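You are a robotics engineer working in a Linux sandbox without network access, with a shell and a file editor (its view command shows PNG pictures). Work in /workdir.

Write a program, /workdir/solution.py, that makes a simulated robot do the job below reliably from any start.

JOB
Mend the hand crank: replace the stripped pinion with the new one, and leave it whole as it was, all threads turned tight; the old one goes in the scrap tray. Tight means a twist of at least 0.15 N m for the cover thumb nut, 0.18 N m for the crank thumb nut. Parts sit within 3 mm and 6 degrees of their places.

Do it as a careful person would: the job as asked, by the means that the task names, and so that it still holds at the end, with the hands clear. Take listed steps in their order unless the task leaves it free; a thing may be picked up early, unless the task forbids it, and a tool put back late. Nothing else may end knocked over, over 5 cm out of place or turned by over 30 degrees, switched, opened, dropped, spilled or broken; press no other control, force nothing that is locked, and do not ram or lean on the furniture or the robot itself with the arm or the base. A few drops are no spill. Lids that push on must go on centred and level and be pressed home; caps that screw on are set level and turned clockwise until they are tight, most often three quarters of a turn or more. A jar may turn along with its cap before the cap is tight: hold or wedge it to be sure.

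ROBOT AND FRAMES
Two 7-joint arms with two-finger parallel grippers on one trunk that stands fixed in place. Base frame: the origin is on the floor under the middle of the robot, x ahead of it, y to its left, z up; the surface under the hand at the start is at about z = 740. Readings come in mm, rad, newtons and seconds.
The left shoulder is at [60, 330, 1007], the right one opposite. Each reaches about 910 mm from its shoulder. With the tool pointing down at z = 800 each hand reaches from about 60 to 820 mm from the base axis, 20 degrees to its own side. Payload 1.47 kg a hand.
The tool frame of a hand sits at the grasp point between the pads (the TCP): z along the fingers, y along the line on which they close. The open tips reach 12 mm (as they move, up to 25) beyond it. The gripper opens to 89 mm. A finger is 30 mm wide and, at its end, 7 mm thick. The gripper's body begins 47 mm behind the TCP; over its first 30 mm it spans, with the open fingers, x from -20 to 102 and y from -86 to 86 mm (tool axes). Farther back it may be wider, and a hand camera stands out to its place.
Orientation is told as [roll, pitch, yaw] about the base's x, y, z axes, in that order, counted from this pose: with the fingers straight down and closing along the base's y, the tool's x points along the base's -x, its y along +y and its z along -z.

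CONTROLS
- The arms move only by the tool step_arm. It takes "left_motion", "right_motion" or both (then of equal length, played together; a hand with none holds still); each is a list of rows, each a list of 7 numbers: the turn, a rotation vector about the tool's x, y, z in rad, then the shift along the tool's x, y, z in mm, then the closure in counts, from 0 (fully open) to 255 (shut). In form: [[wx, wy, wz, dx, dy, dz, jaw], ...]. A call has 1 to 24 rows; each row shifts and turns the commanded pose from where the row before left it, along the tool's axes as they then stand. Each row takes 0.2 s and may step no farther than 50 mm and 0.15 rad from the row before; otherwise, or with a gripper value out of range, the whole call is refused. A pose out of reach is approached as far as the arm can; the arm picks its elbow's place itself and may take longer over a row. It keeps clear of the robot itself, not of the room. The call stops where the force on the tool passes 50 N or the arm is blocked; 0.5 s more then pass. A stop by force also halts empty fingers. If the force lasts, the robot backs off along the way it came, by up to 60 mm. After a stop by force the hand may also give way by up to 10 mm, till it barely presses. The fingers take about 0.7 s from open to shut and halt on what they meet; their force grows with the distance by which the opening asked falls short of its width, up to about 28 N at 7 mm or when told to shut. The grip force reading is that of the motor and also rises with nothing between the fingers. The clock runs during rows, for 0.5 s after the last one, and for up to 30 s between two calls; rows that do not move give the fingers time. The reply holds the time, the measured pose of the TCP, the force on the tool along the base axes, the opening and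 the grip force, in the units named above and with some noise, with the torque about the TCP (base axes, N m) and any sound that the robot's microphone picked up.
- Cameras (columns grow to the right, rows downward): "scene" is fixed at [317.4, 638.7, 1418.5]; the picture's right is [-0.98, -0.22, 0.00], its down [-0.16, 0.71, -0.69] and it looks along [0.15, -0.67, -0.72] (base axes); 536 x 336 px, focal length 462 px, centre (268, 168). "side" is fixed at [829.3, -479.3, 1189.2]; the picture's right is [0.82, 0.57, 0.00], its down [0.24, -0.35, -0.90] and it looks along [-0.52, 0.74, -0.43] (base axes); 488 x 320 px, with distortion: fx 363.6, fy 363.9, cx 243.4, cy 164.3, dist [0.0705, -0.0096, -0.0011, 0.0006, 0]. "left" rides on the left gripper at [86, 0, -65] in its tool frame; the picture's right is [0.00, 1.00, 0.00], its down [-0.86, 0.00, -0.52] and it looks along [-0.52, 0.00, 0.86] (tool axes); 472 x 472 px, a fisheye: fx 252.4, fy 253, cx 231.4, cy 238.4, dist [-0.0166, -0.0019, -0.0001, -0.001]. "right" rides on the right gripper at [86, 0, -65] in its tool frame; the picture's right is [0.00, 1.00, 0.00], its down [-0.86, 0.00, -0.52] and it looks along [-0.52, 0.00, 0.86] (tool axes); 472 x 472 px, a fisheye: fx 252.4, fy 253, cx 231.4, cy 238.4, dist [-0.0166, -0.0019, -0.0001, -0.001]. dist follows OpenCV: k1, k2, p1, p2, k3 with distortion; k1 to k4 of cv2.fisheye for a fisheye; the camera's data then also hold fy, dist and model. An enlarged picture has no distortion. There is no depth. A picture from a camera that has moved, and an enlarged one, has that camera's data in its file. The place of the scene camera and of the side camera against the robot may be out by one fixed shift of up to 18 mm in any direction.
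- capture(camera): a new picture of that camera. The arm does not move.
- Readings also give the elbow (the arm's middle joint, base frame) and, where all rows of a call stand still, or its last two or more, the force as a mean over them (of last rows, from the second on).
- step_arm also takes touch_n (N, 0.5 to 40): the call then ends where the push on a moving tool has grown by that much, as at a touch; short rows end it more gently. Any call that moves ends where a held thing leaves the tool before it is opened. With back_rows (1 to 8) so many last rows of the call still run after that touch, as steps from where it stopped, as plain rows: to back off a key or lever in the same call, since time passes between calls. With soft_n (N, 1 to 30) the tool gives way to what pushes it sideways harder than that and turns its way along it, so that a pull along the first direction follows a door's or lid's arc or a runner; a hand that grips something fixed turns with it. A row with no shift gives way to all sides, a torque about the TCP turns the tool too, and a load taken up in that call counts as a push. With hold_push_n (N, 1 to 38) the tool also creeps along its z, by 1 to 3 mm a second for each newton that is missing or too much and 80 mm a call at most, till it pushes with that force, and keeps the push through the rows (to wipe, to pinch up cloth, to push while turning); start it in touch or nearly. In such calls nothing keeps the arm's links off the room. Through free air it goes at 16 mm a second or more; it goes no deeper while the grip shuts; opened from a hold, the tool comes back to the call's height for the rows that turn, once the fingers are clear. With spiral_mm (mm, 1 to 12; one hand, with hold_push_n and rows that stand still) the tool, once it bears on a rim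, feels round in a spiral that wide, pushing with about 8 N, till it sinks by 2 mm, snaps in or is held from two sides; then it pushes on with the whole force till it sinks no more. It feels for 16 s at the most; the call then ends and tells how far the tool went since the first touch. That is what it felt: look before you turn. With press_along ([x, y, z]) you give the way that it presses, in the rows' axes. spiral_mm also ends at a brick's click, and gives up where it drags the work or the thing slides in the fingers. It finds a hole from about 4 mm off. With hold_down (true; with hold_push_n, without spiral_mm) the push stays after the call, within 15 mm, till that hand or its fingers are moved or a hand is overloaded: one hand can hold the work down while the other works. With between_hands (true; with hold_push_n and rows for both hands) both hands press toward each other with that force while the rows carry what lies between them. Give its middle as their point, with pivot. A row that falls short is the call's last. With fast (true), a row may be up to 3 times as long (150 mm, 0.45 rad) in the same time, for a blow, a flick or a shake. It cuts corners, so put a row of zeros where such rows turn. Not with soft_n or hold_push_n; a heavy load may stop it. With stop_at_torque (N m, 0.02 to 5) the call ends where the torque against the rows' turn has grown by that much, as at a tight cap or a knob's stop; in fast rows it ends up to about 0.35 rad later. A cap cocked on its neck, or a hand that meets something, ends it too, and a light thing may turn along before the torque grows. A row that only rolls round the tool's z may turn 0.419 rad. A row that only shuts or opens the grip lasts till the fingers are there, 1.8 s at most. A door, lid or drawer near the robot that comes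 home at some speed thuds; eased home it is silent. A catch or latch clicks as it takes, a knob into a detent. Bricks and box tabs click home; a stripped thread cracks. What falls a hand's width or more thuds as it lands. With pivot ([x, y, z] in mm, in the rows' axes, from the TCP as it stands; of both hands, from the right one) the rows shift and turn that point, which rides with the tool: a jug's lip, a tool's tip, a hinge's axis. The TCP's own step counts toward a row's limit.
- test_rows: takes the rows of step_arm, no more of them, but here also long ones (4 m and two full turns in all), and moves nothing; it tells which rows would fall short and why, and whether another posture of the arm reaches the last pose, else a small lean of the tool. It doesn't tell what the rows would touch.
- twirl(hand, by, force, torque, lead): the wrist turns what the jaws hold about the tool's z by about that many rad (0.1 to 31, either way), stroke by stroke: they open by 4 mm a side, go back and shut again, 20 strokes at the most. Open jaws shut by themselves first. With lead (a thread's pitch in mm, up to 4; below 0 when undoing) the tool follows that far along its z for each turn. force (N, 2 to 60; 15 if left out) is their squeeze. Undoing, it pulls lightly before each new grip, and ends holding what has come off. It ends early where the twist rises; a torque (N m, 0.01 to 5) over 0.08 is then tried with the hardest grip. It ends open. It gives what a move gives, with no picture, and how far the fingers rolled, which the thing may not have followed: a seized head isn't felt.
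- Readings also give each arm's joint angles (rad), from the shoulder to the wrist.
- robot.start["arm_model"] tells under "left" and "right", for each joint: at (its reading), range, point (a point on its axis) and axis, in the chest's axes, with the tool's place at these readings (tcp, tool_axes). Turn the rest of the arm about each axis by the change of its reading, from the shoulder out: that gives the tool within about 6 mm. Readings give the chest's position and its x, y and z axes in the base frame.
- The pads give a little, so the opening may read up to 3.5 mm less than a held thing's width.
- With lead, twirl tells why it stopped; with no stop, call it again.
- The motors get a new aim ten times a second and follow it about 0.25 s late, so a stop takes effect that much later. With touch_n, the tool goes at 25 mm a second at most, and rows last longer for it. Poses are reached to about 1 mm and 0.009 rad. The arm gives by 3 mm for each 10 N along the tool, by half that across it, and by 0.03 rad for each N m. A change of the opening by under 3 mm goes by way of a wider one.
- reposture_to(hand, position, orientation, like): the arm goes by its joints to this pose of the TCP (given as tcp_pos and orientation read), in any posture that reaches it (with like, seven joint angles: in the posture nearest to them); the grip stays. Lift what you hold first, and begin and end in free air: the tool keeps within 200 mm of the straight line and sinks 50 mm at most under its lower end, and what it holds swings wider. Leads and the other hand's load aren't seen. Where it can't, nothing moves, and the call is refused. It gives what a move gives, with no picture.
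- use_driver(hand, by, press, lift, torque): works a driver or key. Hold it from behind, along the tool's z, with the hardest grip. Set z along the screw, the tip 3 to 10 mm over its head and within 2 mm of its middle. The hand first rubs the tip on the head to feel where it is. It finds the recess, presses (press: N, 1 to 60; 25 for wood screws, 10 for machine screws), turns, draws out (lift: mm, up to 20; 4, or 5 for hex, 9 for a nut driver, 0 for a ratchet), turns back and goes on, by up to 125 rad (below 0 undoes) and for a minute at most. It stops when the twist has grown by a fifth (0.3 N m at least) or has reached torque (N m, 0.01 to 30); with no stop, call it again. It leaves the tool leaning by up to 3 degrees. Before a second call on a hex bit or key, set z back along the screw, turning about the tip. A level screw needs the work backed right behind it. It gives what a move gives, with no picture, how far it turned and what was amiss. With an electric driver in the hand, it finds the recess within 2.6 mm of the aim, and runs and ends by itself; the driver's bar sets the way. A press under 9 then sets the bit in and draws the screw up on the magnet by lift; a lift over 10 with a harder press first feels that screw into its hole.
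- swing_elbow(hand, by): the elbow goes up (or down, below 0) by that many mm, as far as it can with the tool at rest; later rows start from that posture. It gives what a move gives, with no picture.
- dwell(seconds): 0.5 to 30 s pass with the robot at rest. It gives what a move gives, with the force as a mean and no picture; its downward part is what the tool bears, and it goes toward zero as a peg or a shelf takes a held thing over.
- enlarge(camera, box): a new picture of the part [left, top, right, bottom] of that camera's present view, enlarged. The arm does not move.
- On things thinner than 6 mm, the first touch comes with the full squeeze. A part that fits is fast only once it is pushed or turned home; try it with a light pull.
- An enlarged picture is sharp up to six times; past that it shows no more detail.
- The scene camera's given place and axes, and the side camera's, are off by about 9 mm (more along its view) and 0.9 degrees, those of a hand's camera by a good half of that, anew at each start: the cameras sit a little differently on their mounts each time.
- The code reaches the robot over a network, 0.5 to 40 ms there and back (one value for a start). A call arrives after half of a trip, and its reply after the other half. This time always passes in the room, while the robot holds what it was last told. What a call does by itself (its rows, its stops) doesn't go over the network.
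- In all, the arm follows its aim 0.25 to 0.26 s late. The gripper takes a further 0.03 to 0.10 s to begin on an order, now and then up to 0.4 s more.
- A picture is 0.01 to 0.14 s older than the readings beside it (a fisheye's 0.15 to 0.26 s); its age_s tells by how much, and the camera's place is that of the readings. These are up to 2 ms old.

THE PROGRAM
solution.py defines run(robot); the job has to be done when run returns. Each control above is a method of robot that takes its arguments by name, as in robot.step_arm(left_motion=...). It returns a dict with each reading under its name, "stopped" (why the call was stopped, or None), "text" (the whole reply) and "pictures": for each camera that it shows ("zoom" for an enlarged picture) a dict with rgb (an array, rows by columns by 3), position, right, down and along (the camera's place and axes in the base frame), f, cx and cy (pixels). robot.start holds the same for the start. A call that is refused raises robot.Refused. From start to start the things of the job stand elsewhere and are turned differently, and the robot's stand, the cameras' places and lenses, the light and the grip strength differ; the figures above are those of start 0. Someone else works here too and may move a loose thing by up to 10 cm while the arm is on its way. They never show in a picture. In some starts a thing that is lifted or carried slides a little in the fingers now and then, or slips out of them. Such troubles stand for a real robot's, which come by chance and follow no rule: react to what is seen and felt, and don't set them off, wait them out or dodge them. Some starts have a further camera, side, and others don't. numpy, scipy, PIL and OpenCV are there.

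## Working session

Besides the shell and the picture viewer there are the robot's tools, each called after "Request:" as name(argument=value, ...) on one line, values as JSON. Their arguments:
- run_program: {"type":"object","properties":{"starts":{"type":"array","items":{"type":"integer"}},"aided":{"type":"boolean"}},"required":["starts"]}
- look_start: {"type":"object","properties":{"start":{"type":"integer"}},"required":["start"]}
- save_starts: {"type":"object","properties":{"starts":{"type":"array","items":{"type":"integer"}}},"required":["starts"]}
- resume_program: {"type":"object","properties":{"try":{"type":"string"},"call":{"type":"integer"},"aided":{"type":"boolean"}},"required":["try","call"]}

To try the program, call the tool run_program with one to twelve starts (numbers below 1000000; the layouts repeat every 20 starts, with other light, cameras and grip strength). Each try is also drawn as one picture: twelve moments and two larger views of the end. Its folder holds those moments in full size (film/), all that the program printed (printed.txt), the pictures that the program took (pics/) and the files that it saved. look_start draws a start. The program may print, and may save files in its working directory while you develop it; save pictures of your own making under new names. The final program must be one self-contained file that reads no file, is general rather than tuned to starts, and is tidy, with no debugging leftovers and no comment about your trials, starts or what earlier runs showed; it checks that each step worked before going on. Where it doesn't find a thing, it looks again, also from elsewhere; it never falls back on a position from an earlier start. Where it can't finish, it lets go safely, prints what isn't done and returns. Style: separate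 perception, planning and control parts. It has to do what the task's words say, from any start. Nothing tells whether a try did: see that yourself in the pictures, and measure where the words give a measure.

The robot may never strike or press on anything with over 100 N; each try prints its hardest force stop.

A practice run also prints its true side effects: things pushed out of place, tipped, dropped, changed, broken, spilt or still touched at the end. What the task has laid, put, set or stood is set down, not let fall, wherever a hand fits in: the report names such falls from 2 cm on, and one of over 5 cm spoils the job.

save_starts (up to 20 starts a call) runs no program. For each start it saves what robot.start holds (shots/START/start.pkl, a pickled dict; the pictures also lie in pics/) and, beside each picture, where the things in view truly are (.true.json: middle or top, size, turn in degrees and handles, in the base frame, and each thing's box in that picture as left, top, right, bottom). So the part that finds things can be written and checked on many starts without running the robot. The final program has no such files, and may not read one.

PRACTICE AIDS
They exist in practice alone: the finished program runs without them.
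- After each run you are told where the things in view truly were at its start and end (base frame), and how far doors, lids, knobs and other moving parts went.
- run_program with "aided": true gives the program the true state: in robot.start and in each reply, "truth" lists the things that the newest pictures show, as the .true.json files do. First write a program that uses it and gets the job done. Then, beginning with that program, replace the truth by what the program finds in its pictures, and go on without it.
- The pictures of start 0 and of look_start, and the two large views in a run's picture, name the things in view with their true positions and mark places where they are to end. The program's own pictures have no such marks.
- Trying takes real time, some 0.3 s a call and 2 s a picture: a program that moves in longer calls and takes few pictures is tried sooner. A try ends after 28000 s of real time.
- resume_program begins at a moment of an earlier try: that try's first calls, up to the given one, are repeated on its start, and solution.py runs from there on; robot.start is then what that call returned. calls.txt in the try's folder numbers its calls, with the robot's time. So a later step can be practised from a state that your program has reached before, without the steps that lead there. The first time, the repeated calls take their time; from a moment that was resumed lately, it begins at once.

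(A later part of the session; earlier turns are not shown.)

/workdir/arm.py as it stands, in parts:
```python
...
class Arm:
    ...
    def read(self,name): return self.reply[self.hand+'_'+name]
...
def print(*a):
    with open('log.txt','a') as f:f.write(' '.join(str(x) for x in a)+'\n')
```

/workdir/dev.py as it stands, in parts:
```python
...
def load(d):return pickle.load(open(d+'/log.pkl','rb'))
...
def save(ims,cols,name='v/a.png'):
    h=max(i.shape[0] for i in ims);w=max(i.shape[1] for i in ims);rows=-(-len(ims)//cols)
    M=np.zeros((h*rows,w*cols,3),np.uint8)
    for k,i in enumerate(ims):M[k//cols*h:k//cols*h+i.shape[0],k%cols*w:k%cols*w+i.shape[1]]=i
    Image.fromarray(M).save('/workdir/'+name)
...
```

View /workdir/v/a.png

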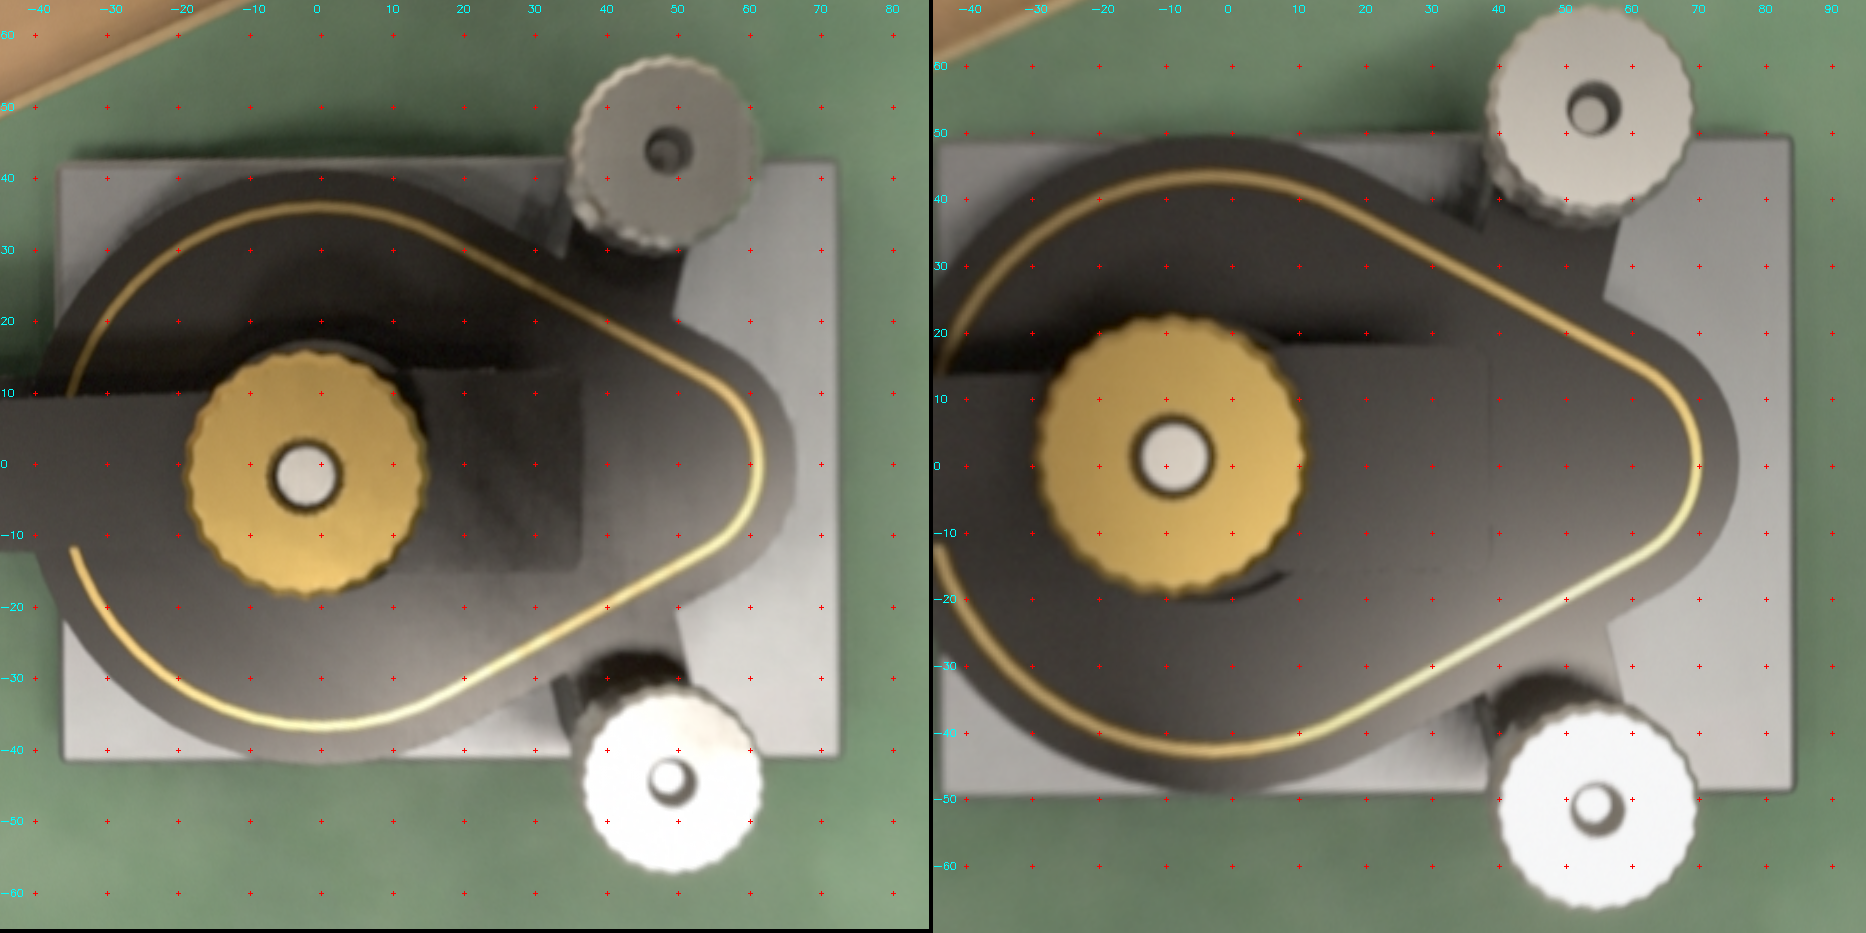

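```bash
cd /workdir && ls && for f in src/*.py dev.py t1.py; do echo "=== $f"; cat $f; done
```

```text
arm.py
base.py
cal.pkl
collect1.py
collect2.py
dev.py
mont.py
pics
prog.py
runs
shots
show.sh
solution.py
src
start0
sum.py
t1.py
v
=== src/p1_head.py
"""Mend the hand crank: take it apart, swap the pinion and put it together again.

Lengths are in mm and angles in rad. A pose is a 4 x 4 matrix in the base frame.
"""
from dataclasses import dataclass

import cv2
import numpy as np
from scipy.optimize import least_squares
from scipy.spatial import cKDTree
from scipy.spatial.transform import Rotation


class Failure(Exception):
    """A step could not be done."""


# ================================================================ geometry

def wrap(angle, period=2 * np.pi):
    return (angle + period / 2) % period - period / 2


def heading(angle):
    return np.array([np.cos(angle), np.sin(angle), 0.0])


def frame(position, axes=np.eye(3)):
    pose = np.eye(4)
    pose[:3, :3], pose[:3, 3] = axes, position
    return pose


def upright(position, yaw=0.0):
    return frame(position, Rotation.from_euler("z", yaw).as_matrix())


def twist(motion):
    """The pose made of a shift (first three numbers) and a rotation vector."""
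    return frame(motion[:3], Rotation.from_rotvec(motion[3:]).as_matrix())


def apply(pose, points):
    return np.asarray(points, float) @ pose[:3, :3].T + pose[:3, 3]


def yaw_of(pose):
    return np.arctan2(pose[1, 0], pose[0, 0])


def tilt_of(pose):
    return np.arccos(np.clip(pose[2, 2], -1, 1))


def at_height(point, z):
    return np.array([point[0], point[1], z], float)


def distance(a, b):
    """The distance between two points, seen from above."""
    return float(np.hypot(a[0] - b[0], a[1] - b[1]))

=== src/p2_model.py

# ================================================================ the things

OPENINGS = (0, 18.5, 26, 36.9, 54, 88.7)


def closure(opening):
    return float(np.interp(opening, OPENINGS, (255, 200, 180, 150, 100, 0)))


def tip_reach(opening):
    """How far the fingertips reach beyond the TCP."""
    return float(np.interp(opening, OPENINGS, (24.3, 25.4, 25.1, 24.5, 22.2, 12.5)))


@dataclass
class Edges:
    """Points along a thing's edges. Those with a wall are seen only from the side that it faces."""
    points: np.ndarray
    tangents: np.ndarray
    walls: np.ndarray
    lines: np.ndarray
    weights: np.ndarray

    def __add__(self, other):
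        return Edges(*(np.concatenate(pair) for pair in zip(vars(self).values(), vars(other).values())))

    def where(self, test):
        keep = test(*self.points.T)
        return Edges(*(field[keep] for field in vars(self).values()))

    def shifted(self, *offset):
        return Edges(self.points + offset, self.tangents, self.walls, self.lines, self.weights)

    def facing(self, pose, eye):
        sight = apply(np.linalg.inv(pose), eye) - self.points
        sight /= np.linalg.norm(sight, axis=1, keepdims=True)
        return ~self.walls.any(axis=1) | ((self.walls * sight).sum(axis=1) > 0.1)


def outline(corners, z, spacing=3.0, wall=0, line=False, weight=1.0):
    """Edges along a closed, anticlockwise polygon; wall is 1 or -1 if it is seen only from outside or inside."""
    corners = np.vstack([corners, corners[:1]])
    lengths = np.r_[0, np.cumsum(np.linalg.norm(np.diff(corners, axis=0), axis=1))]
    count = max(int(lengths[-1] / spacing), 12)
    places = (np.arange(count) + 0.5) * lengths[-1] / count

    def at(s):
        return np.column_stack([np.interp(s, lengths, c) for c in corners.T] + [np.full(count, float(z))])

    tangents = at(places + 0.01) - at(places - 0.01)
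    tangents /= np.linalg.norm(tangents, axis=1, keepdims=True)
    return Edges(at(places), tangents, wall * np.cross(tangents, [0, 0, 1]), np.full(count, line),
                 np.full(count, weight))


def ring(radius, x=0.0, y=0.0):
    angles = np.linspace(0, 2 * np.pi, 180, endpoint=False)
    return np.column_stack([x + radius * np.cos(angles), y + radius * np.sin(angles)])


def box(x0, x1, y0, y1):
    return np.array([[x0, y0], [x1, y0], [x1, y1], [x0, y1]], float)


def hull(*rings):
    return cv2.convexHull(np.vstack(rings).astype(np.float32))[:, 0].astype(float)


def circle(radius, z, spacing=1.5, **kind):
    return outline(ring(radius), z, spacing, **kind)

=== src/p3_vision.py

# ================================================================ perception

class View:
    """A picture and the pose of its camera; mount is the error of that camera's given place."""

    def __init__(self, picture, mount=np.eye(4), fingers=None):
        self.picture, self.mount, self.fingers = picture, mount, fingers
        axes = np.column_stack([picture["right"], picture["down"], picture["along"]])
        self.given = frame(picture["position"], Rotation.from_matrix(axes).as_matrix())
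        self.tone = np.log(np.asarray(picture["rgb"], np.float32) + 20)

    @property
    def camera(self):
        return self.given @ self.mount

    def project(self, points):
        data = self.picture
        local = apply(np.linalg.inv(self.camera), points)
        if data.get("model") == "fisheye":
            radius = np.hypot(local[..., 0], local[..., 1]) + 1e-9
            angle = np.minimum(np.arctan2(radius, local[..., 2]), 1.4)
            scale = angle * np.polyval([*data["dist"][::-1], 1], angle ** 2) / radius
        else:
            scale = 1 / np.maximum(local[..., 2], 1)
        focal = np.array([data["f"], data.get("fy", data["f"])])
        return local[..., :2] * scale[..., None] * focal + [data["cx"], data["cy"]]

    def shows(self, points, margin=3):
        """Which points lie in the picture and are not behind the hand's own fingers."""
        pixels = self.project(points)
        size = np.array(self.tone.shape[1::-1])
        shown = np.all((pixels > margin) & (pixels < size - margin), axis=-1)
        if self.picture.get("model") == "fisheye":
            shown &= np.linalg.norm(pixels - size / 2, axis=-1) < 0.53 * size[0]
        if self.fingers:
            shown &= ~self._behind_fingers(points)
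        return shown

    def _behind_fingers(self, points):
        tool, opening = self.fingers
        to_tool = np.linalg.inv(tool)
        eye, local = apply(to_tool, self.camera[:3, 3]), apply(to_tool, points)
        hidden = np.zeros(local.shape[:-1], bool)
        for x in (16, 0, -16):
            share = (eye[0] - x) / np.maximum(eye[0] - local[..., 0], 1e-6)
            crossing = eye + share[..., None] * (local - eye)
            aside, above = np.abs(crossing[..., 1]) - opening / 2, tip_reach(opening) + 1 - crossing[..., 2]
            finger = (aside > -0.5) & (aside < 11 + 0.6 * above) & (above > 0)
            hidden |= (share < 1) & (finger | (above > 65))
        return hidden

    def sample(self, pixels, blur=0.0):
        tone = cv2.GaussianBlur(self.tone, (0, 0), blur) if blur else self.tone
        return cv2.remap(tone, (pixels - 0.5).astype(np.float32), None, cv2.INTER_LINEAR,
                         borderMode=cv2.BORDER_REPLICATE)

    def pixel_size(self, point):
        """How many mm a pixel spans at that point."""
        return np.linalg.norm(point - self.camera[:3, 3]) / self.picture["f"]

    def plan(self, grid):
        """The picture spread on a level grid of points, and which of them it shows."""
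        middle = grid[len(grid) // 2, grid.shape[1] // 2]
        blur = 0.4 * abs(grid[0, 1, 0] - grid[0, 0, 0]) / self.pixel_size(middle)
        return self.sample(self.project(grid), max(blur, 0.5)), self.shows(grid)


def level_grid(middle, half, cell):
    steps = np.arange(-half, half + 1) * cell
    x, y = np.meshgrid(middle[0] + steps, middle[1] + steps)
    return np.stack([x, y, np.full_like(x, middle[2])], axis=-1)


def edge_field(view, grid):
    """Edge directions on a level grid as complex numbers of twice their angle, of size up to 1."""
    tone, shown = view.plan(grid)
    across, along = (cv2.Sobel(tone, cv2.CV_32F, *order) / 8 for order in ((1, 0), (0, 1)))
    slope = across + 1j * along
    field = (slope ** 2).sum(axis=-1) / ((np.abs(slope) ** 2).sum(axis=-1) + 0.06 ** 2) * shown
    return cv2.GaussianBlur(field.real, (0, 0), 0.7) + 1j * cv2.GaussianBlur(field.imag, (0, 0), 0.7)


def search(view, edges, guess, reach, yaws=(0.0,), cell=1.0):
    """The level pose within reach of the guess, turned by one of the yaws, whose edges fit best."""
    span = int(np.ceil(reach / cell))
    half = span + int(np.hypot(*edges.points[:, :2].T).max() / cell) + 2
    origin = guess[:3, 3]
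    levels = np.round(edges.points[:, 2] / cell)
    fields = {level: edge_field(view, level_grid(origin + [0, 0, level * cell], half, cell))
              for level in np.unique(levels)}
    best_score, best = -np.inf, guess
    for turn in yaws:
        pose = upright(origin, yaw_of(guess) + turn)
        facing = edges.facing(pose, view.camera[:3, 3])
        cells = np.round((apply(pose, edges.points) - origin)[:, :2] / cell).astype(int) + half - span
        tangents = edges.tangents @ pose[:3, :3].T
        expected = -(tangents[:, 0] - 1j * tangents[:, 1]) ** 2 * edges.weights
        score = np.zeros((2 * span + 1, 2 * span + 1))
        for i in np.flatnonzero(facing):
            column, row = cells[i]
            score += (fields[levels[i]][row:row + 2 * span + 1, column:column + 2 * span + 1] * expected[i]).real
        score /= edges.weights[facing].sum()
        row, column = np.unravel_index(score.argmax(), score.shape)
        if score[row, column] > best_score:
            best_score = score[row, column]
            best = upright(origin + [(column - span) * cell, (row - span) * cell, 0], yaw_of(pose))
    return best, best_score


@dataclass
class Matches:
    """Points of a model with the picture's edges that were found across them."""
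    points: np.ndarray
    pixels: np.ndarray
    normals: np.ndarray
    weights: np.ndarray
    pixel_size: float
    sought: float

    def misses(self, view, pose):
        offsets = view.project(apply(pose, self.points)) - self.pixels
        return (offsets * self.normals).sum(axis=1) * self.pixel_size

    def share(self, view, pose):
        """The share of the visible model edges that lie on an edge of the picture."""
        close = np.abs(self.misses(view, pose)) < max(0.3, self.pixel_size)
        return float(self.weights[close].sum() / self.sought)


def match_edges(view, edges, pose, reach):
    """For each visible model point the strongest edge, or gold line, within reach across it."""
    points = apply(pose, edges.points)
    used = edges.facing(pose, view.camera[:3, 3]) & view.shows(points)
    if used.sum() < 12:
        return None
    size = view.pixel_size(points[used].mean(axis=0))
    pixels = view.project(points[used])
    along = view.project(points[used] + 0.2 * edges.tangents[used] @ pose[:3, :3].T) - pixels
    along /= np.linalg.norm(along, axis=1, keepdims=True) + 1e-9
    normals = along[:, ::-1] * [1, -1]
    width = int(np.clip(round(0.9 / size / 0.5), 3, 30))
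    count = int(np.ceil(max(reach / size, 1.5) / 0.5))
    steps = np.arange(-count - width, count + width + 1) * 0.5
    line = pixels[:, None] + steps[:, None] * normals[:, None]
    blur = max(0.7, 0.06 / size)
    profile = sum(view.sample(line + k * blur * along[:, None], blur) for k in (-1.5, 0, 1.5)) / 3
    inner = slice(width, -width)
    step = np.linalg.norm(np.roll(profile, -2, 1) - np.roll(profile, 2, 1), axis=-1)[:, inner] * blur
    gold = profile[..., 0] - 0.5 * profile[..., 2]
    gold = cv2.blur(gold, (width // 2 * 2 + 1, 1))
    ridge = (gold - np.maximum(np.roll(gold, width, 1), np.roll(gold, -width, 1)))[:, inner]
    strength = np.where(edges.lines[used, None], 2 * ridge, step)
    peaks = np.zeros_like(strength, bool)
    peaks[:, 1:-1] = (strength[:, 1:-1] >= strength[:, :-2]) & (strength[:, 1:-1] > strength[:, 2:])
    nearness = np.exp(-0.5 * (steps[inner] / steps[inner][-1]) ** 2)
    merit = np.where(peaks & (strength > 0.05), strength / (strength + 0.3) * nearness, 0)
    rows = np.flatnonzero(merit.max(axis=1) > 0)
    if len(rows) < 10:
        return None
    index = merit[rows].argmax(axis=1)
    before, peak, after = (strength[rows, index + k] for k in (-1, 0, 1))
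    offset = steps[inner][index] + 0.25 * (after - before) / (2 * peak - before - after)
    return Matches(edges.points[used][rows], pixels[rows] + offset[:, None] * normals[rows], normals[rows],
                   edges.weights[used][rows], size, edges.weights[used].sum())


X, Y, Z, ROLL, PITCH, YAW = range(6)


def refine(view, edges, pose, free, about=None, reaches=(1.6, 0.8, 0.5)):
    """Fit a pose to the picture's edges by the free motions, along the axes of about if given.

    Gives the pose and the share of the model's edges that the picture confirms.
    """
    free, share = list(free), 0.0
    unit = np.array([1, 1, 1, 0.02, 0.02, 0.02])[free]
    for reach in reaches:
        matches = match_edges(view, edges, pose, reach)
        if matches is None:
            return pose, 0.0
        pivot = frame(pose[:3, 3], np.eye(3) if about is None else about[:3, :3])

        def moved(values):
            motion = np.zeros(6)
            motion[free] = values * unit
            return pivot @ twist(motion) @ np.linalg.inv(pivot) @ pose

        def misses(values):
            return np.r_[matches.misses(view, moved(values)) * np.sqrt(matches.weights), 0.03 * values]

        pose = moved(least_squares(misses, np.zeros(len(free)), loss="cauchy", f_scale=reach / 4).x)
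        share = matches.share(view, pose)
    return pose, share


def calibrate(views, poses, edges):
    """The camera's mounting error and the pose of a thing that was fitted in each of the views."""
    mount = np.eye(4)
    pose = upright(np.mean([p[:3, 3] for p in poses], axis=0), yaw_of(poses[0]))
    unit = np.array([1, 1, 1, 0.005, 0.005, 0.005, 1, 1, 1, 0.02])
    for reach in (0.8, 0.8, 0.5):
        found = [(view, match_edges(view, edges, p, reach)) for view, p in zip(views, poses)]
        found = [(view, matches) for view, matches in found if matches]

        def moved(values):
            values = values * unit
            return mount @ twist(values[:6]), upright(pose[:3, 3] + values[6:9], yaw_of(pose) + values[9])

        def misses(values):
            trial_mount, trial_pose = moved(values)
            for view in views:
                view.mount = trial_mount
            return np.concatenate([m.misses(view, trial_pose) for view, m in found] + [0.02 * values])

        start = least_squares(misses, np.zeros(10)).x
        values = least_squares(misses, start, loss="cauchy", f_scale=0.2).x
        misses(values)
        mount, pose = moved(values)
        poses = [pose] * len(views)
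    return mount, pose, float(np.mean([m.share(view, pose) for view, m in found]))

=== dev.py
import glob,pickle
for f in sorted(glob.glob('/workdir/src/p[1-4]_*.py')): exec(compile(open(f).read(),f,'exec'))
from PIL import Image
DOWN=np.diag([-1.,1,-1])
def load(d):return pickle.load(open(d+'/log.pkl','rb'))
def tool_of(p):return frame(p['tcp'],Rotation.from_euler('xyz',p['ori']).as_matrix()@DOWN)
def mk(p,mount=np.eye(4)):return View(p,mount,(tool_of(p),p['width']))
def T(L,name):
    for p in L:
        for t in p['truth'] or []:
            if t['name']==name:return t
def draw(view,edges,pose,scale=2,img=None,col=(255,0,255)):
    im=cv2.resize(np.ascontiguousarray(view.picture['rgb']),None,fx=scale,fy=scale,interpolation=cv2.INTER_CUBIC) if img is None else img
    P=apply(pose,edges.points);u=edges.facing(pose,view.camera[:3,3])&view.shows(P)
    for q in view.project(P[u]):cv2.circle(im,tuple(np.round((q*scale-.5)*8).astype(int)),int(8*max(1,scale*.6)),col,-1,cv2.LINE_AA,3)
    return im
def ortho(view,pose,z,mid,half,cell,tick=10):
    g=level_grid([*mid,z],int(half/cell),cell);g=g[::-1]
    im=np.clip(np.exp(view.sample(view.project(apply(pose,g))))-20,0,255)
    im=(255*(im/255)**.7).astype(np.uint8).copy();n=len(g)
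    for k in range(-200,200,tick):
        c=int(round((k-g[0,0,0])/cell));r=int(round((g[0,0,1]-k)/cell))
        if 0<=c<n:cv2.putText(im,str(k),(c-8,12),0,.35,(0,255,255))
        if 0<=r<n:cv2.putText(im,str(k),(0,r+3),0,.35,(0,255,255))
        for k2 in range(-200,200,tick):
            r=int(round((g[0,0,1]-k2)/cell))
            if 0<=c<n and 0<=r<n:cv2.drawMarker(im,(c,r),(255,0,0),0,5)
    return im
def save(ims,cols,name='v/a.png'):
    h=max(i.shape[0] for i in ims);w=max(i.shape[1] for i in ims);rows=-(-len(ims)//cols)
    M=np.zeros((h*rows,w*cols,3),np.uint8)
    for k,i in enumerate(ims):M[k//cols*h:k//cols*h+i.shape[0],k%cols*w:k%cols*w+i.shape[1]]=i
    Image.fromarray(M).save('/workdir/'+name)
np.set_printoptions(precision=2,suppress=True,linewidth=200)
=== t1.py
exec(open('dev.py').read())
import time
def nut(R,r):return circle(R-.7,14)+circle(r,14,1.)
E=nut(12.5,3.3).shifted(46,41,47)+nut(12.5,3.3).shifted(46,-41,47)+nut(13.5,4.3).shifted(0,0,76)
out={}
for d in sorted(glob.glob('runs/013*')):
    L=load(d);t=T(L,'crank thumb nut');g=upright([*t['centre'][:2],752],np.radians(t['yaw']))
    vs=[mk(p) for p in L if p['tag']=='cal'];ps=[];t0=time.time();o=[]
    for v in vs:
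        p,s=search(v,E,g,14,np.radians([-2,0,2]));p,q=refine(v,E,p,(X,Y,Z,YAW));ps.append(p);o+=[s,q]
    m,p,q=calibrate(vs,ps,E)
    print(d,np.array(o),'mount',m[:3,3],np.degrees(Rotation.from_matrix(m[:3,:3]).as_rotvec()),'pose',p[:3,3]-g[:3,3],np.degrees(yaw_of(p)-yaw_of(g)).round(2),round(q,2),round(time.time()-t0,1), L[0]['f'],apply(np.linalg.inv(tool_of(L[0])),L[0]['position']))
    out[d]=(m,p)
    if d.endswith('t2'):save([ortho(vs[0],p,48,(20,0),65,.14),ortho(vs[4],p,16,(25,0),70,.15)],2)
pickle.dump(out,open('cal.pkl','wb'))
```

```bash
cd /workdir && cat arm.py collect2.py show.sh mont.py; ls runs; cat shots/0/pics/*scene*.true.json | head -150
```

```text
import numpy as np, cv2, pickle, os
from scipy.spatial.transform import Rotation

DOWN = np.diag([-1.0, 1.0, -1.0])
OPENINGS = [0, 18.5, 26, 36.9, 54, 88.7]
CLOSURES = [255, 200, 180, 150, 100, 0]
TIP_REACH = [24.3, 25.4, 25.1, 24.5, 22.2, 12.5]
def wrap(a): return (a+np.pi)%(2*np.pi)-np.pi
def tool_axes(angles):
    return Rotation.from_euler('xyz', angles).as_matrix() @ DOWN
def closure(w): return float(np.interp(w,OPENINGS,CLOSURES))
def tip_reach(w): return float(np.interp(w,OPENINGS,TIP_REACH))
class Arm:
    def __init__(self, robot, hand):
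        self.robot, self.hand = robot, hand
        self.reply = robot.start
        self.jaw = 0.0
        self.resync()
    def read(self,name): return self.reply[self.hand+'_'+name]
    @property
    def position(self): return np.array(self.read('tcp_pos'),float)
    @property
    def axes(self): return tool_axes(self.read('orientation'))
    @property
    def wrist(self): return self.read('joint angles')[6]
    def resync(self):
        self.aim=self.position; self.angles=np.array(self.read('orientation'),float); self.doubt=1.5; self.lean_doubt=1.0
    def show(s,tag=''):
        l=s.reply;h=s.hand
        print(tag,'t',l['time_s'],'p',l[h+'_tcp_pos'],'o',l[h+'_orientation'],'F',l[h+'_ft_force'],'T',l[h+'_wrist_torque'],'w',l[h+'_grip_width'],l[h+'_finger_force'],'j7',s.wrist,'elb',l[h+'_elbow'][2],('STOP '+l['stopped'][:110]) if l['stopped'] else '')
    def rows(self,rows,**options):
        self.reply=self.robot.step_arm(**{self.hand+'_motion':[[float(x) for x in r] for r in rows]},**options)
        return self.reply['stopped']
    def turn_to(self,yaw,position):
        sx,sy=60,330 if self.hand=='left' else -330
        swing=wrap(np.arctan2(position[1]-sy,position[0]-sx)-np.arctan2(self.aim[1]-sy,self.aim[0]-sx))
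        sign=1 if self.hand=='left' else -1
        turn=wrap(yaw-self.angles[2])
        return min((turn-2*np.pi,turn,turn+2*np.pi),key=lambda t:abs(self.wrist+sign*(t-swing)))
    def line(self,position,yaw=None,pitch=0.,step=45.,near=False,**options):
        position=np.array(position,float)
        turn=0 if yaw is None else (wrap(yaw-self.angles[2]) if near else self.turn_to(yaw,position))
        a=self.angles;b=np.array([0,pitch,a[2]+turn])
        n=int(max(1,np.ceil(np.linalg.norm(position-self.aim)/step),np.ceil(np.linalg.norm(b-a)/.145)))
        rows=[]
        for i in range(n):
            Ra,Rb=tool_axes(a+(b-a)*i/n),tool_axes(a+(b-a)*(i+1)/n)
            rows.append([*Rotation.from_matrix(Ra.T@Rb).as_rotvec(),*(Ra.T@(position-self.aim)/n),self.jaw])
        start=self.aim;self.aim,self.angles=position,b
        for i in range(0,n,24):
            if self.rows(rows[i:i+24],**options):
                way=position-start
                if np.linalg.norm(b-a)<.02 and 'changed by as much' in self.reply['stopped']:
                    self.aim=start+way*((self.position-start)@way)/(way@way)
                else:self.resync()
                return self.reply['stopped']
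        miss=self.position-self.aim;lean=wrap(np.array(self.read('orientation'))-b)
        if np.linalg.norm(miss)>7 or np.abs(lean).max()>.03:
            self.show('  (resync) aim %s'%self.aim.round(1));print(self.reply['text'][-200:]);self.resync();return 'short'
        noise=.2 if 'touch_n' in options else 2.
        self.doubt+=.02;gain=self.doubt/(self.doubt+noise);self.doubt*=1-gain;self.aim=self.aim+gain*miss
        self.lean_doubt+=.01;gain=self.lean_doubt/(self.lean_doubt+1);self.lean_doubt*=1-gain;self.angles=b+gain*lean
    def move(self,position,yaw=None,pitch=0.,**k):
        st=self.line(position,yaw,pitch,**k)
        if st=='short':st=self.line(position,yaw,pitch,**k)
        return st
    def grip(self,width):
        self.jaw=closure(width);self.rows([[0]*6+[self.jaw]])
CAMP=np.array([86,0,-65.]);CAMR=np.array([[0,1,0],[-.8572,0,-.515],[-.515,0,.8572]])
def project(pic,P):
    q=np.array([pic['right'],pic['down'],pic['along']])@(np.array(P,float)-pic['position'])
    r=np.hypot(q[0],q[1])+1e-12
    t=np.arctan2(r,q[2]);k=pic['dist'];d=t*(1+k[0]*t**2+k[1]*t**4+k[2]*t**6+k[3]*t**8)
    return np.array([pic['cx']+pic['f']*d*q[0]/r,pic['cy']+pic['fy']*d*q[1]/r])
LOG=[]
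def keep(A,tag,r,key):
    pic=dict(r['pictures'][key]);pic.update(tag=tag,tcp=A.position,ori=np.array(A.read('orientation')),truth=r.get('truth'),width=A.read('grip_width'))
    LOG.append(pic);pickle.dump(LOG,open('log.pkl','wb'));return pic
def capture(A,tag):
    pic=keep(A,tag,A.robot.capture(camera=A.hand),A.hand);A.lens=pic;return pic
def zoom(A,tag,P,half):
    pic=dict(A.lens);p,R=A.position,A.axes;pic['position']=p+R@CAMP
    pic['right'],pic['down'],pic['along']=(R@CAMR.T).T
    c=project(pic,P);h=half*pic['f']/np.linalg.norm(np.array(P)-pic['position'])
    H,W=pic['rgb'].shape[:2]
    b=[max(0,c[0]-h),max(0,c[1]-h),min(W,c[0]+h),min(H,c[1]+h)]
    return keep(A,tag,A.robot.enlarge(camera=A.hand,box=[int(round(x)) for x in b]),'zoom')
def find(pic,name):
    t=[t for t in pic['truth'] or [] if t['name']==name]
    return t[0] if t else None
def heading(a):return np.array([np.cos(a),np.sin(a),0])

def print(*a):
    with open('log.txt','a') as f:f.write(' '.join(str(x) for x in a)+'\n')
def run(robot):
    L=Arm(robot,'left');R=Arm(robot,'right')
    p=R.position;az=np.arctan2(p[1]+330,p[0]-60)
    R.move([60+330*np.cos(-.7),-330+330*np.sin(-.7),1060],-.7-az,near=True);R.show('R')
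    L.resync()
    th={t['name']:t for t in robot.start['truth']}
    m=np.array(th['hand crank board']['centre'])
    for dy in (170,-170):
        L.move([m[0]-10,m[1]+dy,1010],np.pi);L.show();pic=capture(L,'survey')
        th.update({t['name']:t for t in pic['truth']})
    O=np.array(th['crank thumb nut']['centre']);O[2]=0;B=np.radians(th['hand crank body']['yaw']);Y0=B+np.pi
    C=O+15*heading(B)
    for yaw,pitch,cz,off in [(Y0+np.pi,0,985,10),(Y0+np.pi/2,.45,1000,0),(Y0+np.pi/4,-.3,960,70),(Y0-.6,0,975,30),(Y0,0,975,0)]:
        cam=C+[0,0,cz]-off*heading(yaw)
        p=cam-tool_axes([0,pitch,yaw])@CAMP
        L.move([p[0],p[1],max(p[2],905)],yaw,pitch);L.show('cal');zoom(L,'cal',C+[0,0,805],65)
    P=np.array(th['new pinion']['centre']);P[2]=0
    L.jaw=closure(38)
    yaw=np.pi/2
    for k in range(2):
        L.move(P+[0,0,920]+70*heading(yaw),yaw);L.move(P+[0,0,850]+70*heading(yaw),yaw)
        t=find(capture(L,'pin_wide'),'new pinion');print('pinion',t['centre'],t['tilt']);P=np.array(t['centre']);P[2]=0
        if k==0:zoom(L,'pin',P+[0,0,764],22)
        L.move(P+[0,0,850]);L.move(P+[0,0,810]);L.line(P+[0,0,795],step=5,touch_n=5);L.show('hover %s'%P);L.line(P+[0,0,781],step=5,touch_n=5);L.show('at');L.grip(0);L.show('held')
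        if k==0:zoom(L,'pin_held',P+[0,0,764],22)
        for q in [P+[0,0,830],P+[0,0,900],P+[-50,60,900],P+[0,0,900],P+[0,0,795]]:
            L.line(q);
            if L.reply['stopped']:L.show('!!!');print(L.reply['text'][-300:]);break
        t=find(zoom(L,'pin_held2',L.position-[0,0,17],22),'new pinion');L.show('after')
        if t:print('   in hand',(np.array(t['centre'])-L.position).round(1),t['tilt'])
        if L.read('grip_width')>10:L.line(P+[0,0,770],step=2,touch_n=3);L.show('set')
        L.grip(38);L.line(L.aim+[0,0,50])
#!/bin/bash
# usage: show.sh [cols] [scale] [glob]
d=$(ls -dt runs/* | head -1); echo $d; python3 mont.py v/a.png ${1:-4} ${2:-0.8} $(ls $d/pics/*${3:-zoom}*.png | grep -v /000_)
import sys
from PIL import Image
def mont(files,out,cols=3,scale=1.0):
    ims=[Image.open(f).convert('RGB') for f in files]
    ims=[i.resize((int(i.width*scale),int(i.height*scale)),Image.LANCZOS) for i in ims]
    w=max(i.width for i in ims);h=max(i.height for i in ims)
    rows=(len(ims)+cols-1)//cols
    M=Image.new('RGB',(w*cols,h*rows))
    for k,i in enumerate(ims):M.paste(i,((k%cols)*w,(k//cols)*h))
    M.save(out)
if __name__=='__main__':
    mont(sys.argv[4:],sys.argv[1],int(sys.argv[2]),float(sys.argv[3]))
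002_start0
003_start0
004_start0
005_start0
006_start0
007_start0
008_start0
009_start0
010_start1
010_start2
010_start3
010_start4
010_start5
010_start6
011_start1
012_start1
013_start11
013_start13
013_start15
013_start2
013_start3
013_start4
013_start5
013_start6
013_start7
013_start9
014_start4
{"time_s": 0.0, "things": [{"name": "hand crank body", "centre": [464.0, 231.0, 796.0], "size": [168.0, 100.0, 88.0], "yaw": -64.0, "tilt": 0, "foot_top_z": [752.0, 840.0], "box": [194, 218, 265, 308]}, {"name": "new pinion", "centre": [500.0, 78.0, 760.0], "size": [24.0, 24.0, 16.0], "yaw": 137.0, "tilt": 0, "foot_top_z": [752.0, 768.0], "box": [224, 185, 239, 200]}, {"name": "gear cover", "centre": [469.0, 221.0, 793.0], "size": [109.0, 99.0, 34.0], "yaw": -64.0, "tilt": 0, "foot_top_z": [776.0, 810.0], "box": [194, 218, 255, 281]}, {"name": "crank arm", "centre": [453.0, 254.0, 843.0], "size": [114.0, 26.0, 63.0], "yaw": -64.0, "tilt": 0, "foot_top_z": [812.0, 875.0], "box": [216, 223, 243, 288]}, {"name": "cover thumb nut", "centre": [447.0, 173.0, 806.0], "size": [25.0, 25.0, 14.0], "yaw": -64.0, "tilt": 0, "foot_top_z": [799.0, 813.0], "box": [239, 212, 254, 227]}, {"name": "cover thumb nut", "centre": [521.0, 208.0, 806.0], "size": [25.0, 25.0, 14.0], "yaw": -64.0, "tilt": 0, "foot_top_z": [799.0, 813.0], "box": [190, 223, 206, 238]}, {"name": "crank thumb nut", "centre": [464.0, 232.0, 835.0], "size": [27.0, 27.0, 14.0], "yaw": -64.0, "tilt": 0, "foot_top_z": [828.0, 842.0], "box": [218, 228, 235, 246]}, {"name": "scrap", "top": [500.0, -89.0, 756.0], "size": [104.0, 74.0], "yaw": 104.0}, {"name": "scrap tray", "centre": [500.0, -89.0, 763.0], "size": [110.0, 80.0, 22.0], "yaw": 104.0, "tilt": 0, "foot_top_z": [752.0, 774.0], "box": [232, 113, 256, 155]}, {"name": "hand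 crank board", "centre": [425.0, 90.0, 755.0], "size": [800.0, 310.0, 31.0], "yaw": -90.0, "tilt": 0, "foot_top_z": [740.0, 771.0], "box": [132, 82, 362, 336]}, {"name": "hand crank leaflet", "centre": [725.0, 82.0, 873.0], "size": [420.0, 193.0, 265.0], "yaw": -96.0, "tilt": 0, "foot_top_z": [740.0, 1005.0], "box": [0, 7, 206, 286]}]}
```

View /workdir/start0/pics/000_scene.png

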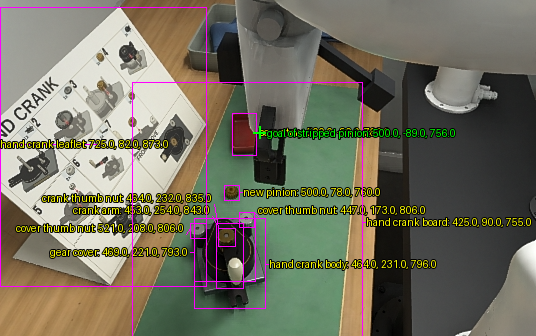

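```bash
cd /workdir && cat > t2.py <<'E'
exec(open('dev.py').read())
L=load('runs/013_start2')
print([(p['tag'],p['rgb'].shape) for p in L])
save([p['rgb'] for p in L[:12]],4)
E
python3 t2.py; python3 t1.py
```

```text
[('survey', (472, 472, 3)), ('survey', (472, 472, 3)), ('cal', (472, 472, 3)), ('cal', (472, 472, 3)), ('cal', (472, 472, 3)), ('cal', (472, 472, 3)), ('cal', (472, 472, 3)), ('pin_wide', (472, 472, 3)), ('pin', (472, 472, 3)), ('pin_held', (472, 472, 3)), ('pin_held2', (472, 472, 3)), ('pin_wide', (472, 472, 3)), ('pin_held2', (472, 472, 3))]
runs/013_start11 [0.78 0.7  0.82 0.61 0.74 0.61 0.81 0.59 0.79 0.62] mount [ 4.01 -3.89  1.77] [-0.03 -0.26 -0.54] pose [ 0.71 -0.18 -2.57] -0.09 0.5 1.8 252.4 [ 86.7   -0.06 -63.  ]
runs/013_start13 [0.63 0.62 0.65 0.56 0.61 0.45 0.59 0.51 0.63 0.5 ] mount [-1.4   0.49  7.39] [ 0.59  0.43 -0.11] pose [ 0.31  0.2  -1.21] 0.16 0.51 1.0 252.4 [ 86.83   0.14 -63.93]
runs/013_start15 [0.73 0.7  0.75 0.63 0.69 0.59 0.69 0.58 0.74 0.64] mount [-4.41  1.63 -1.51] [ 0.13 -0.87  0.73] pose [ 0.67  0.03 -0.91] 0.17 0.57 1.3 252.4 [ 86.07  -0.33 -63.37]
runs/013_start2 [0.77 0.65 0.82 0.62 0.76 0.58 0.78 0.58 0.81 0.66] mount [ 4.17 -0.15 -0.25] [-0.17 -0.71  0.72] pose [ 0.28  0.77 -1.1 ] -1.01 0.51 1.0 252.4 [ 86.57   0.44 -63.47]
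runs/013_start3 [0.53 0.52 0.5  0.35 0.47 0.34 0.47 0.32 0.49 0.33] mount [-0.55  3.96  7.59] [ 1.19 -1.61  2.73] pose [0.83 3.07 0.8 ] -2.34 0.43 1.3 252.4 [ 86.28   0.4  -63.67]
runs/013_start4 [0.73 0.66 0.59 0.49 0.67 0.56 0.59 0.39 0.64 0.45] mount [0.11 0.1  6.93] [-0.84 -0.58  0.18] pose [-0.47 -0.54 -0.37] -0.5 0.51 1.4 252.4 [ 86.4    0.68 -63.7 ]
runs/013_start5 [0.58 0.65 0.6  0.57 0.58 0.59 0.53 0.36 0.62 0.5 ] mount [1.09 0.52 6.28] [ 0.37 -0.77  1.02] pose [-0.24  0.04  0.31] -0.82 0.5 1.3 252.4 [ 86.13   0.11 -63.43]
runs/013_start6 [0.76 0.66 0.77 0.63 0.79 0.53 0.79 0.61 0.78 0.67] mount [ 0.35 -1.56 -2.34] [ 0.68 -0.13 -0.9 ] pose [ 0.45 -0.25 -0.64] 0.6 0.54 1.1 252.4 [ 86.71   0.06 -63.86]
runs/013_start7 [0.76 0.5  0.79 0.61 0.68 0.5  0.74 0.56 0.68 0.52] mount [1.41 3.8  2.24] [ 0.49 -1.57 -0.01] pose [-0.13  0.46 -2.61] 0.21 0.43 1.0 252.4 [ 85.97   0.41 -64.17]
runs/013_start9 [0.79 0.66 0.83 0.56 0.77 0.68 0.79 0.61 0.81 0.66] mount [-2.42 -1.24  1.13] [ 0.25 -0.42  0.25] pose [-1.22  0.57 -1.98] -0.42 0.51 0.9 252.4 [ 85.59  -0.13 -63.13]
```

```bash
cd /workdir && python3 t2.py >/dev/null && cp v/a.png v/b.png && python3 t1.py >/dev/null
```

```text
(no output)
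```

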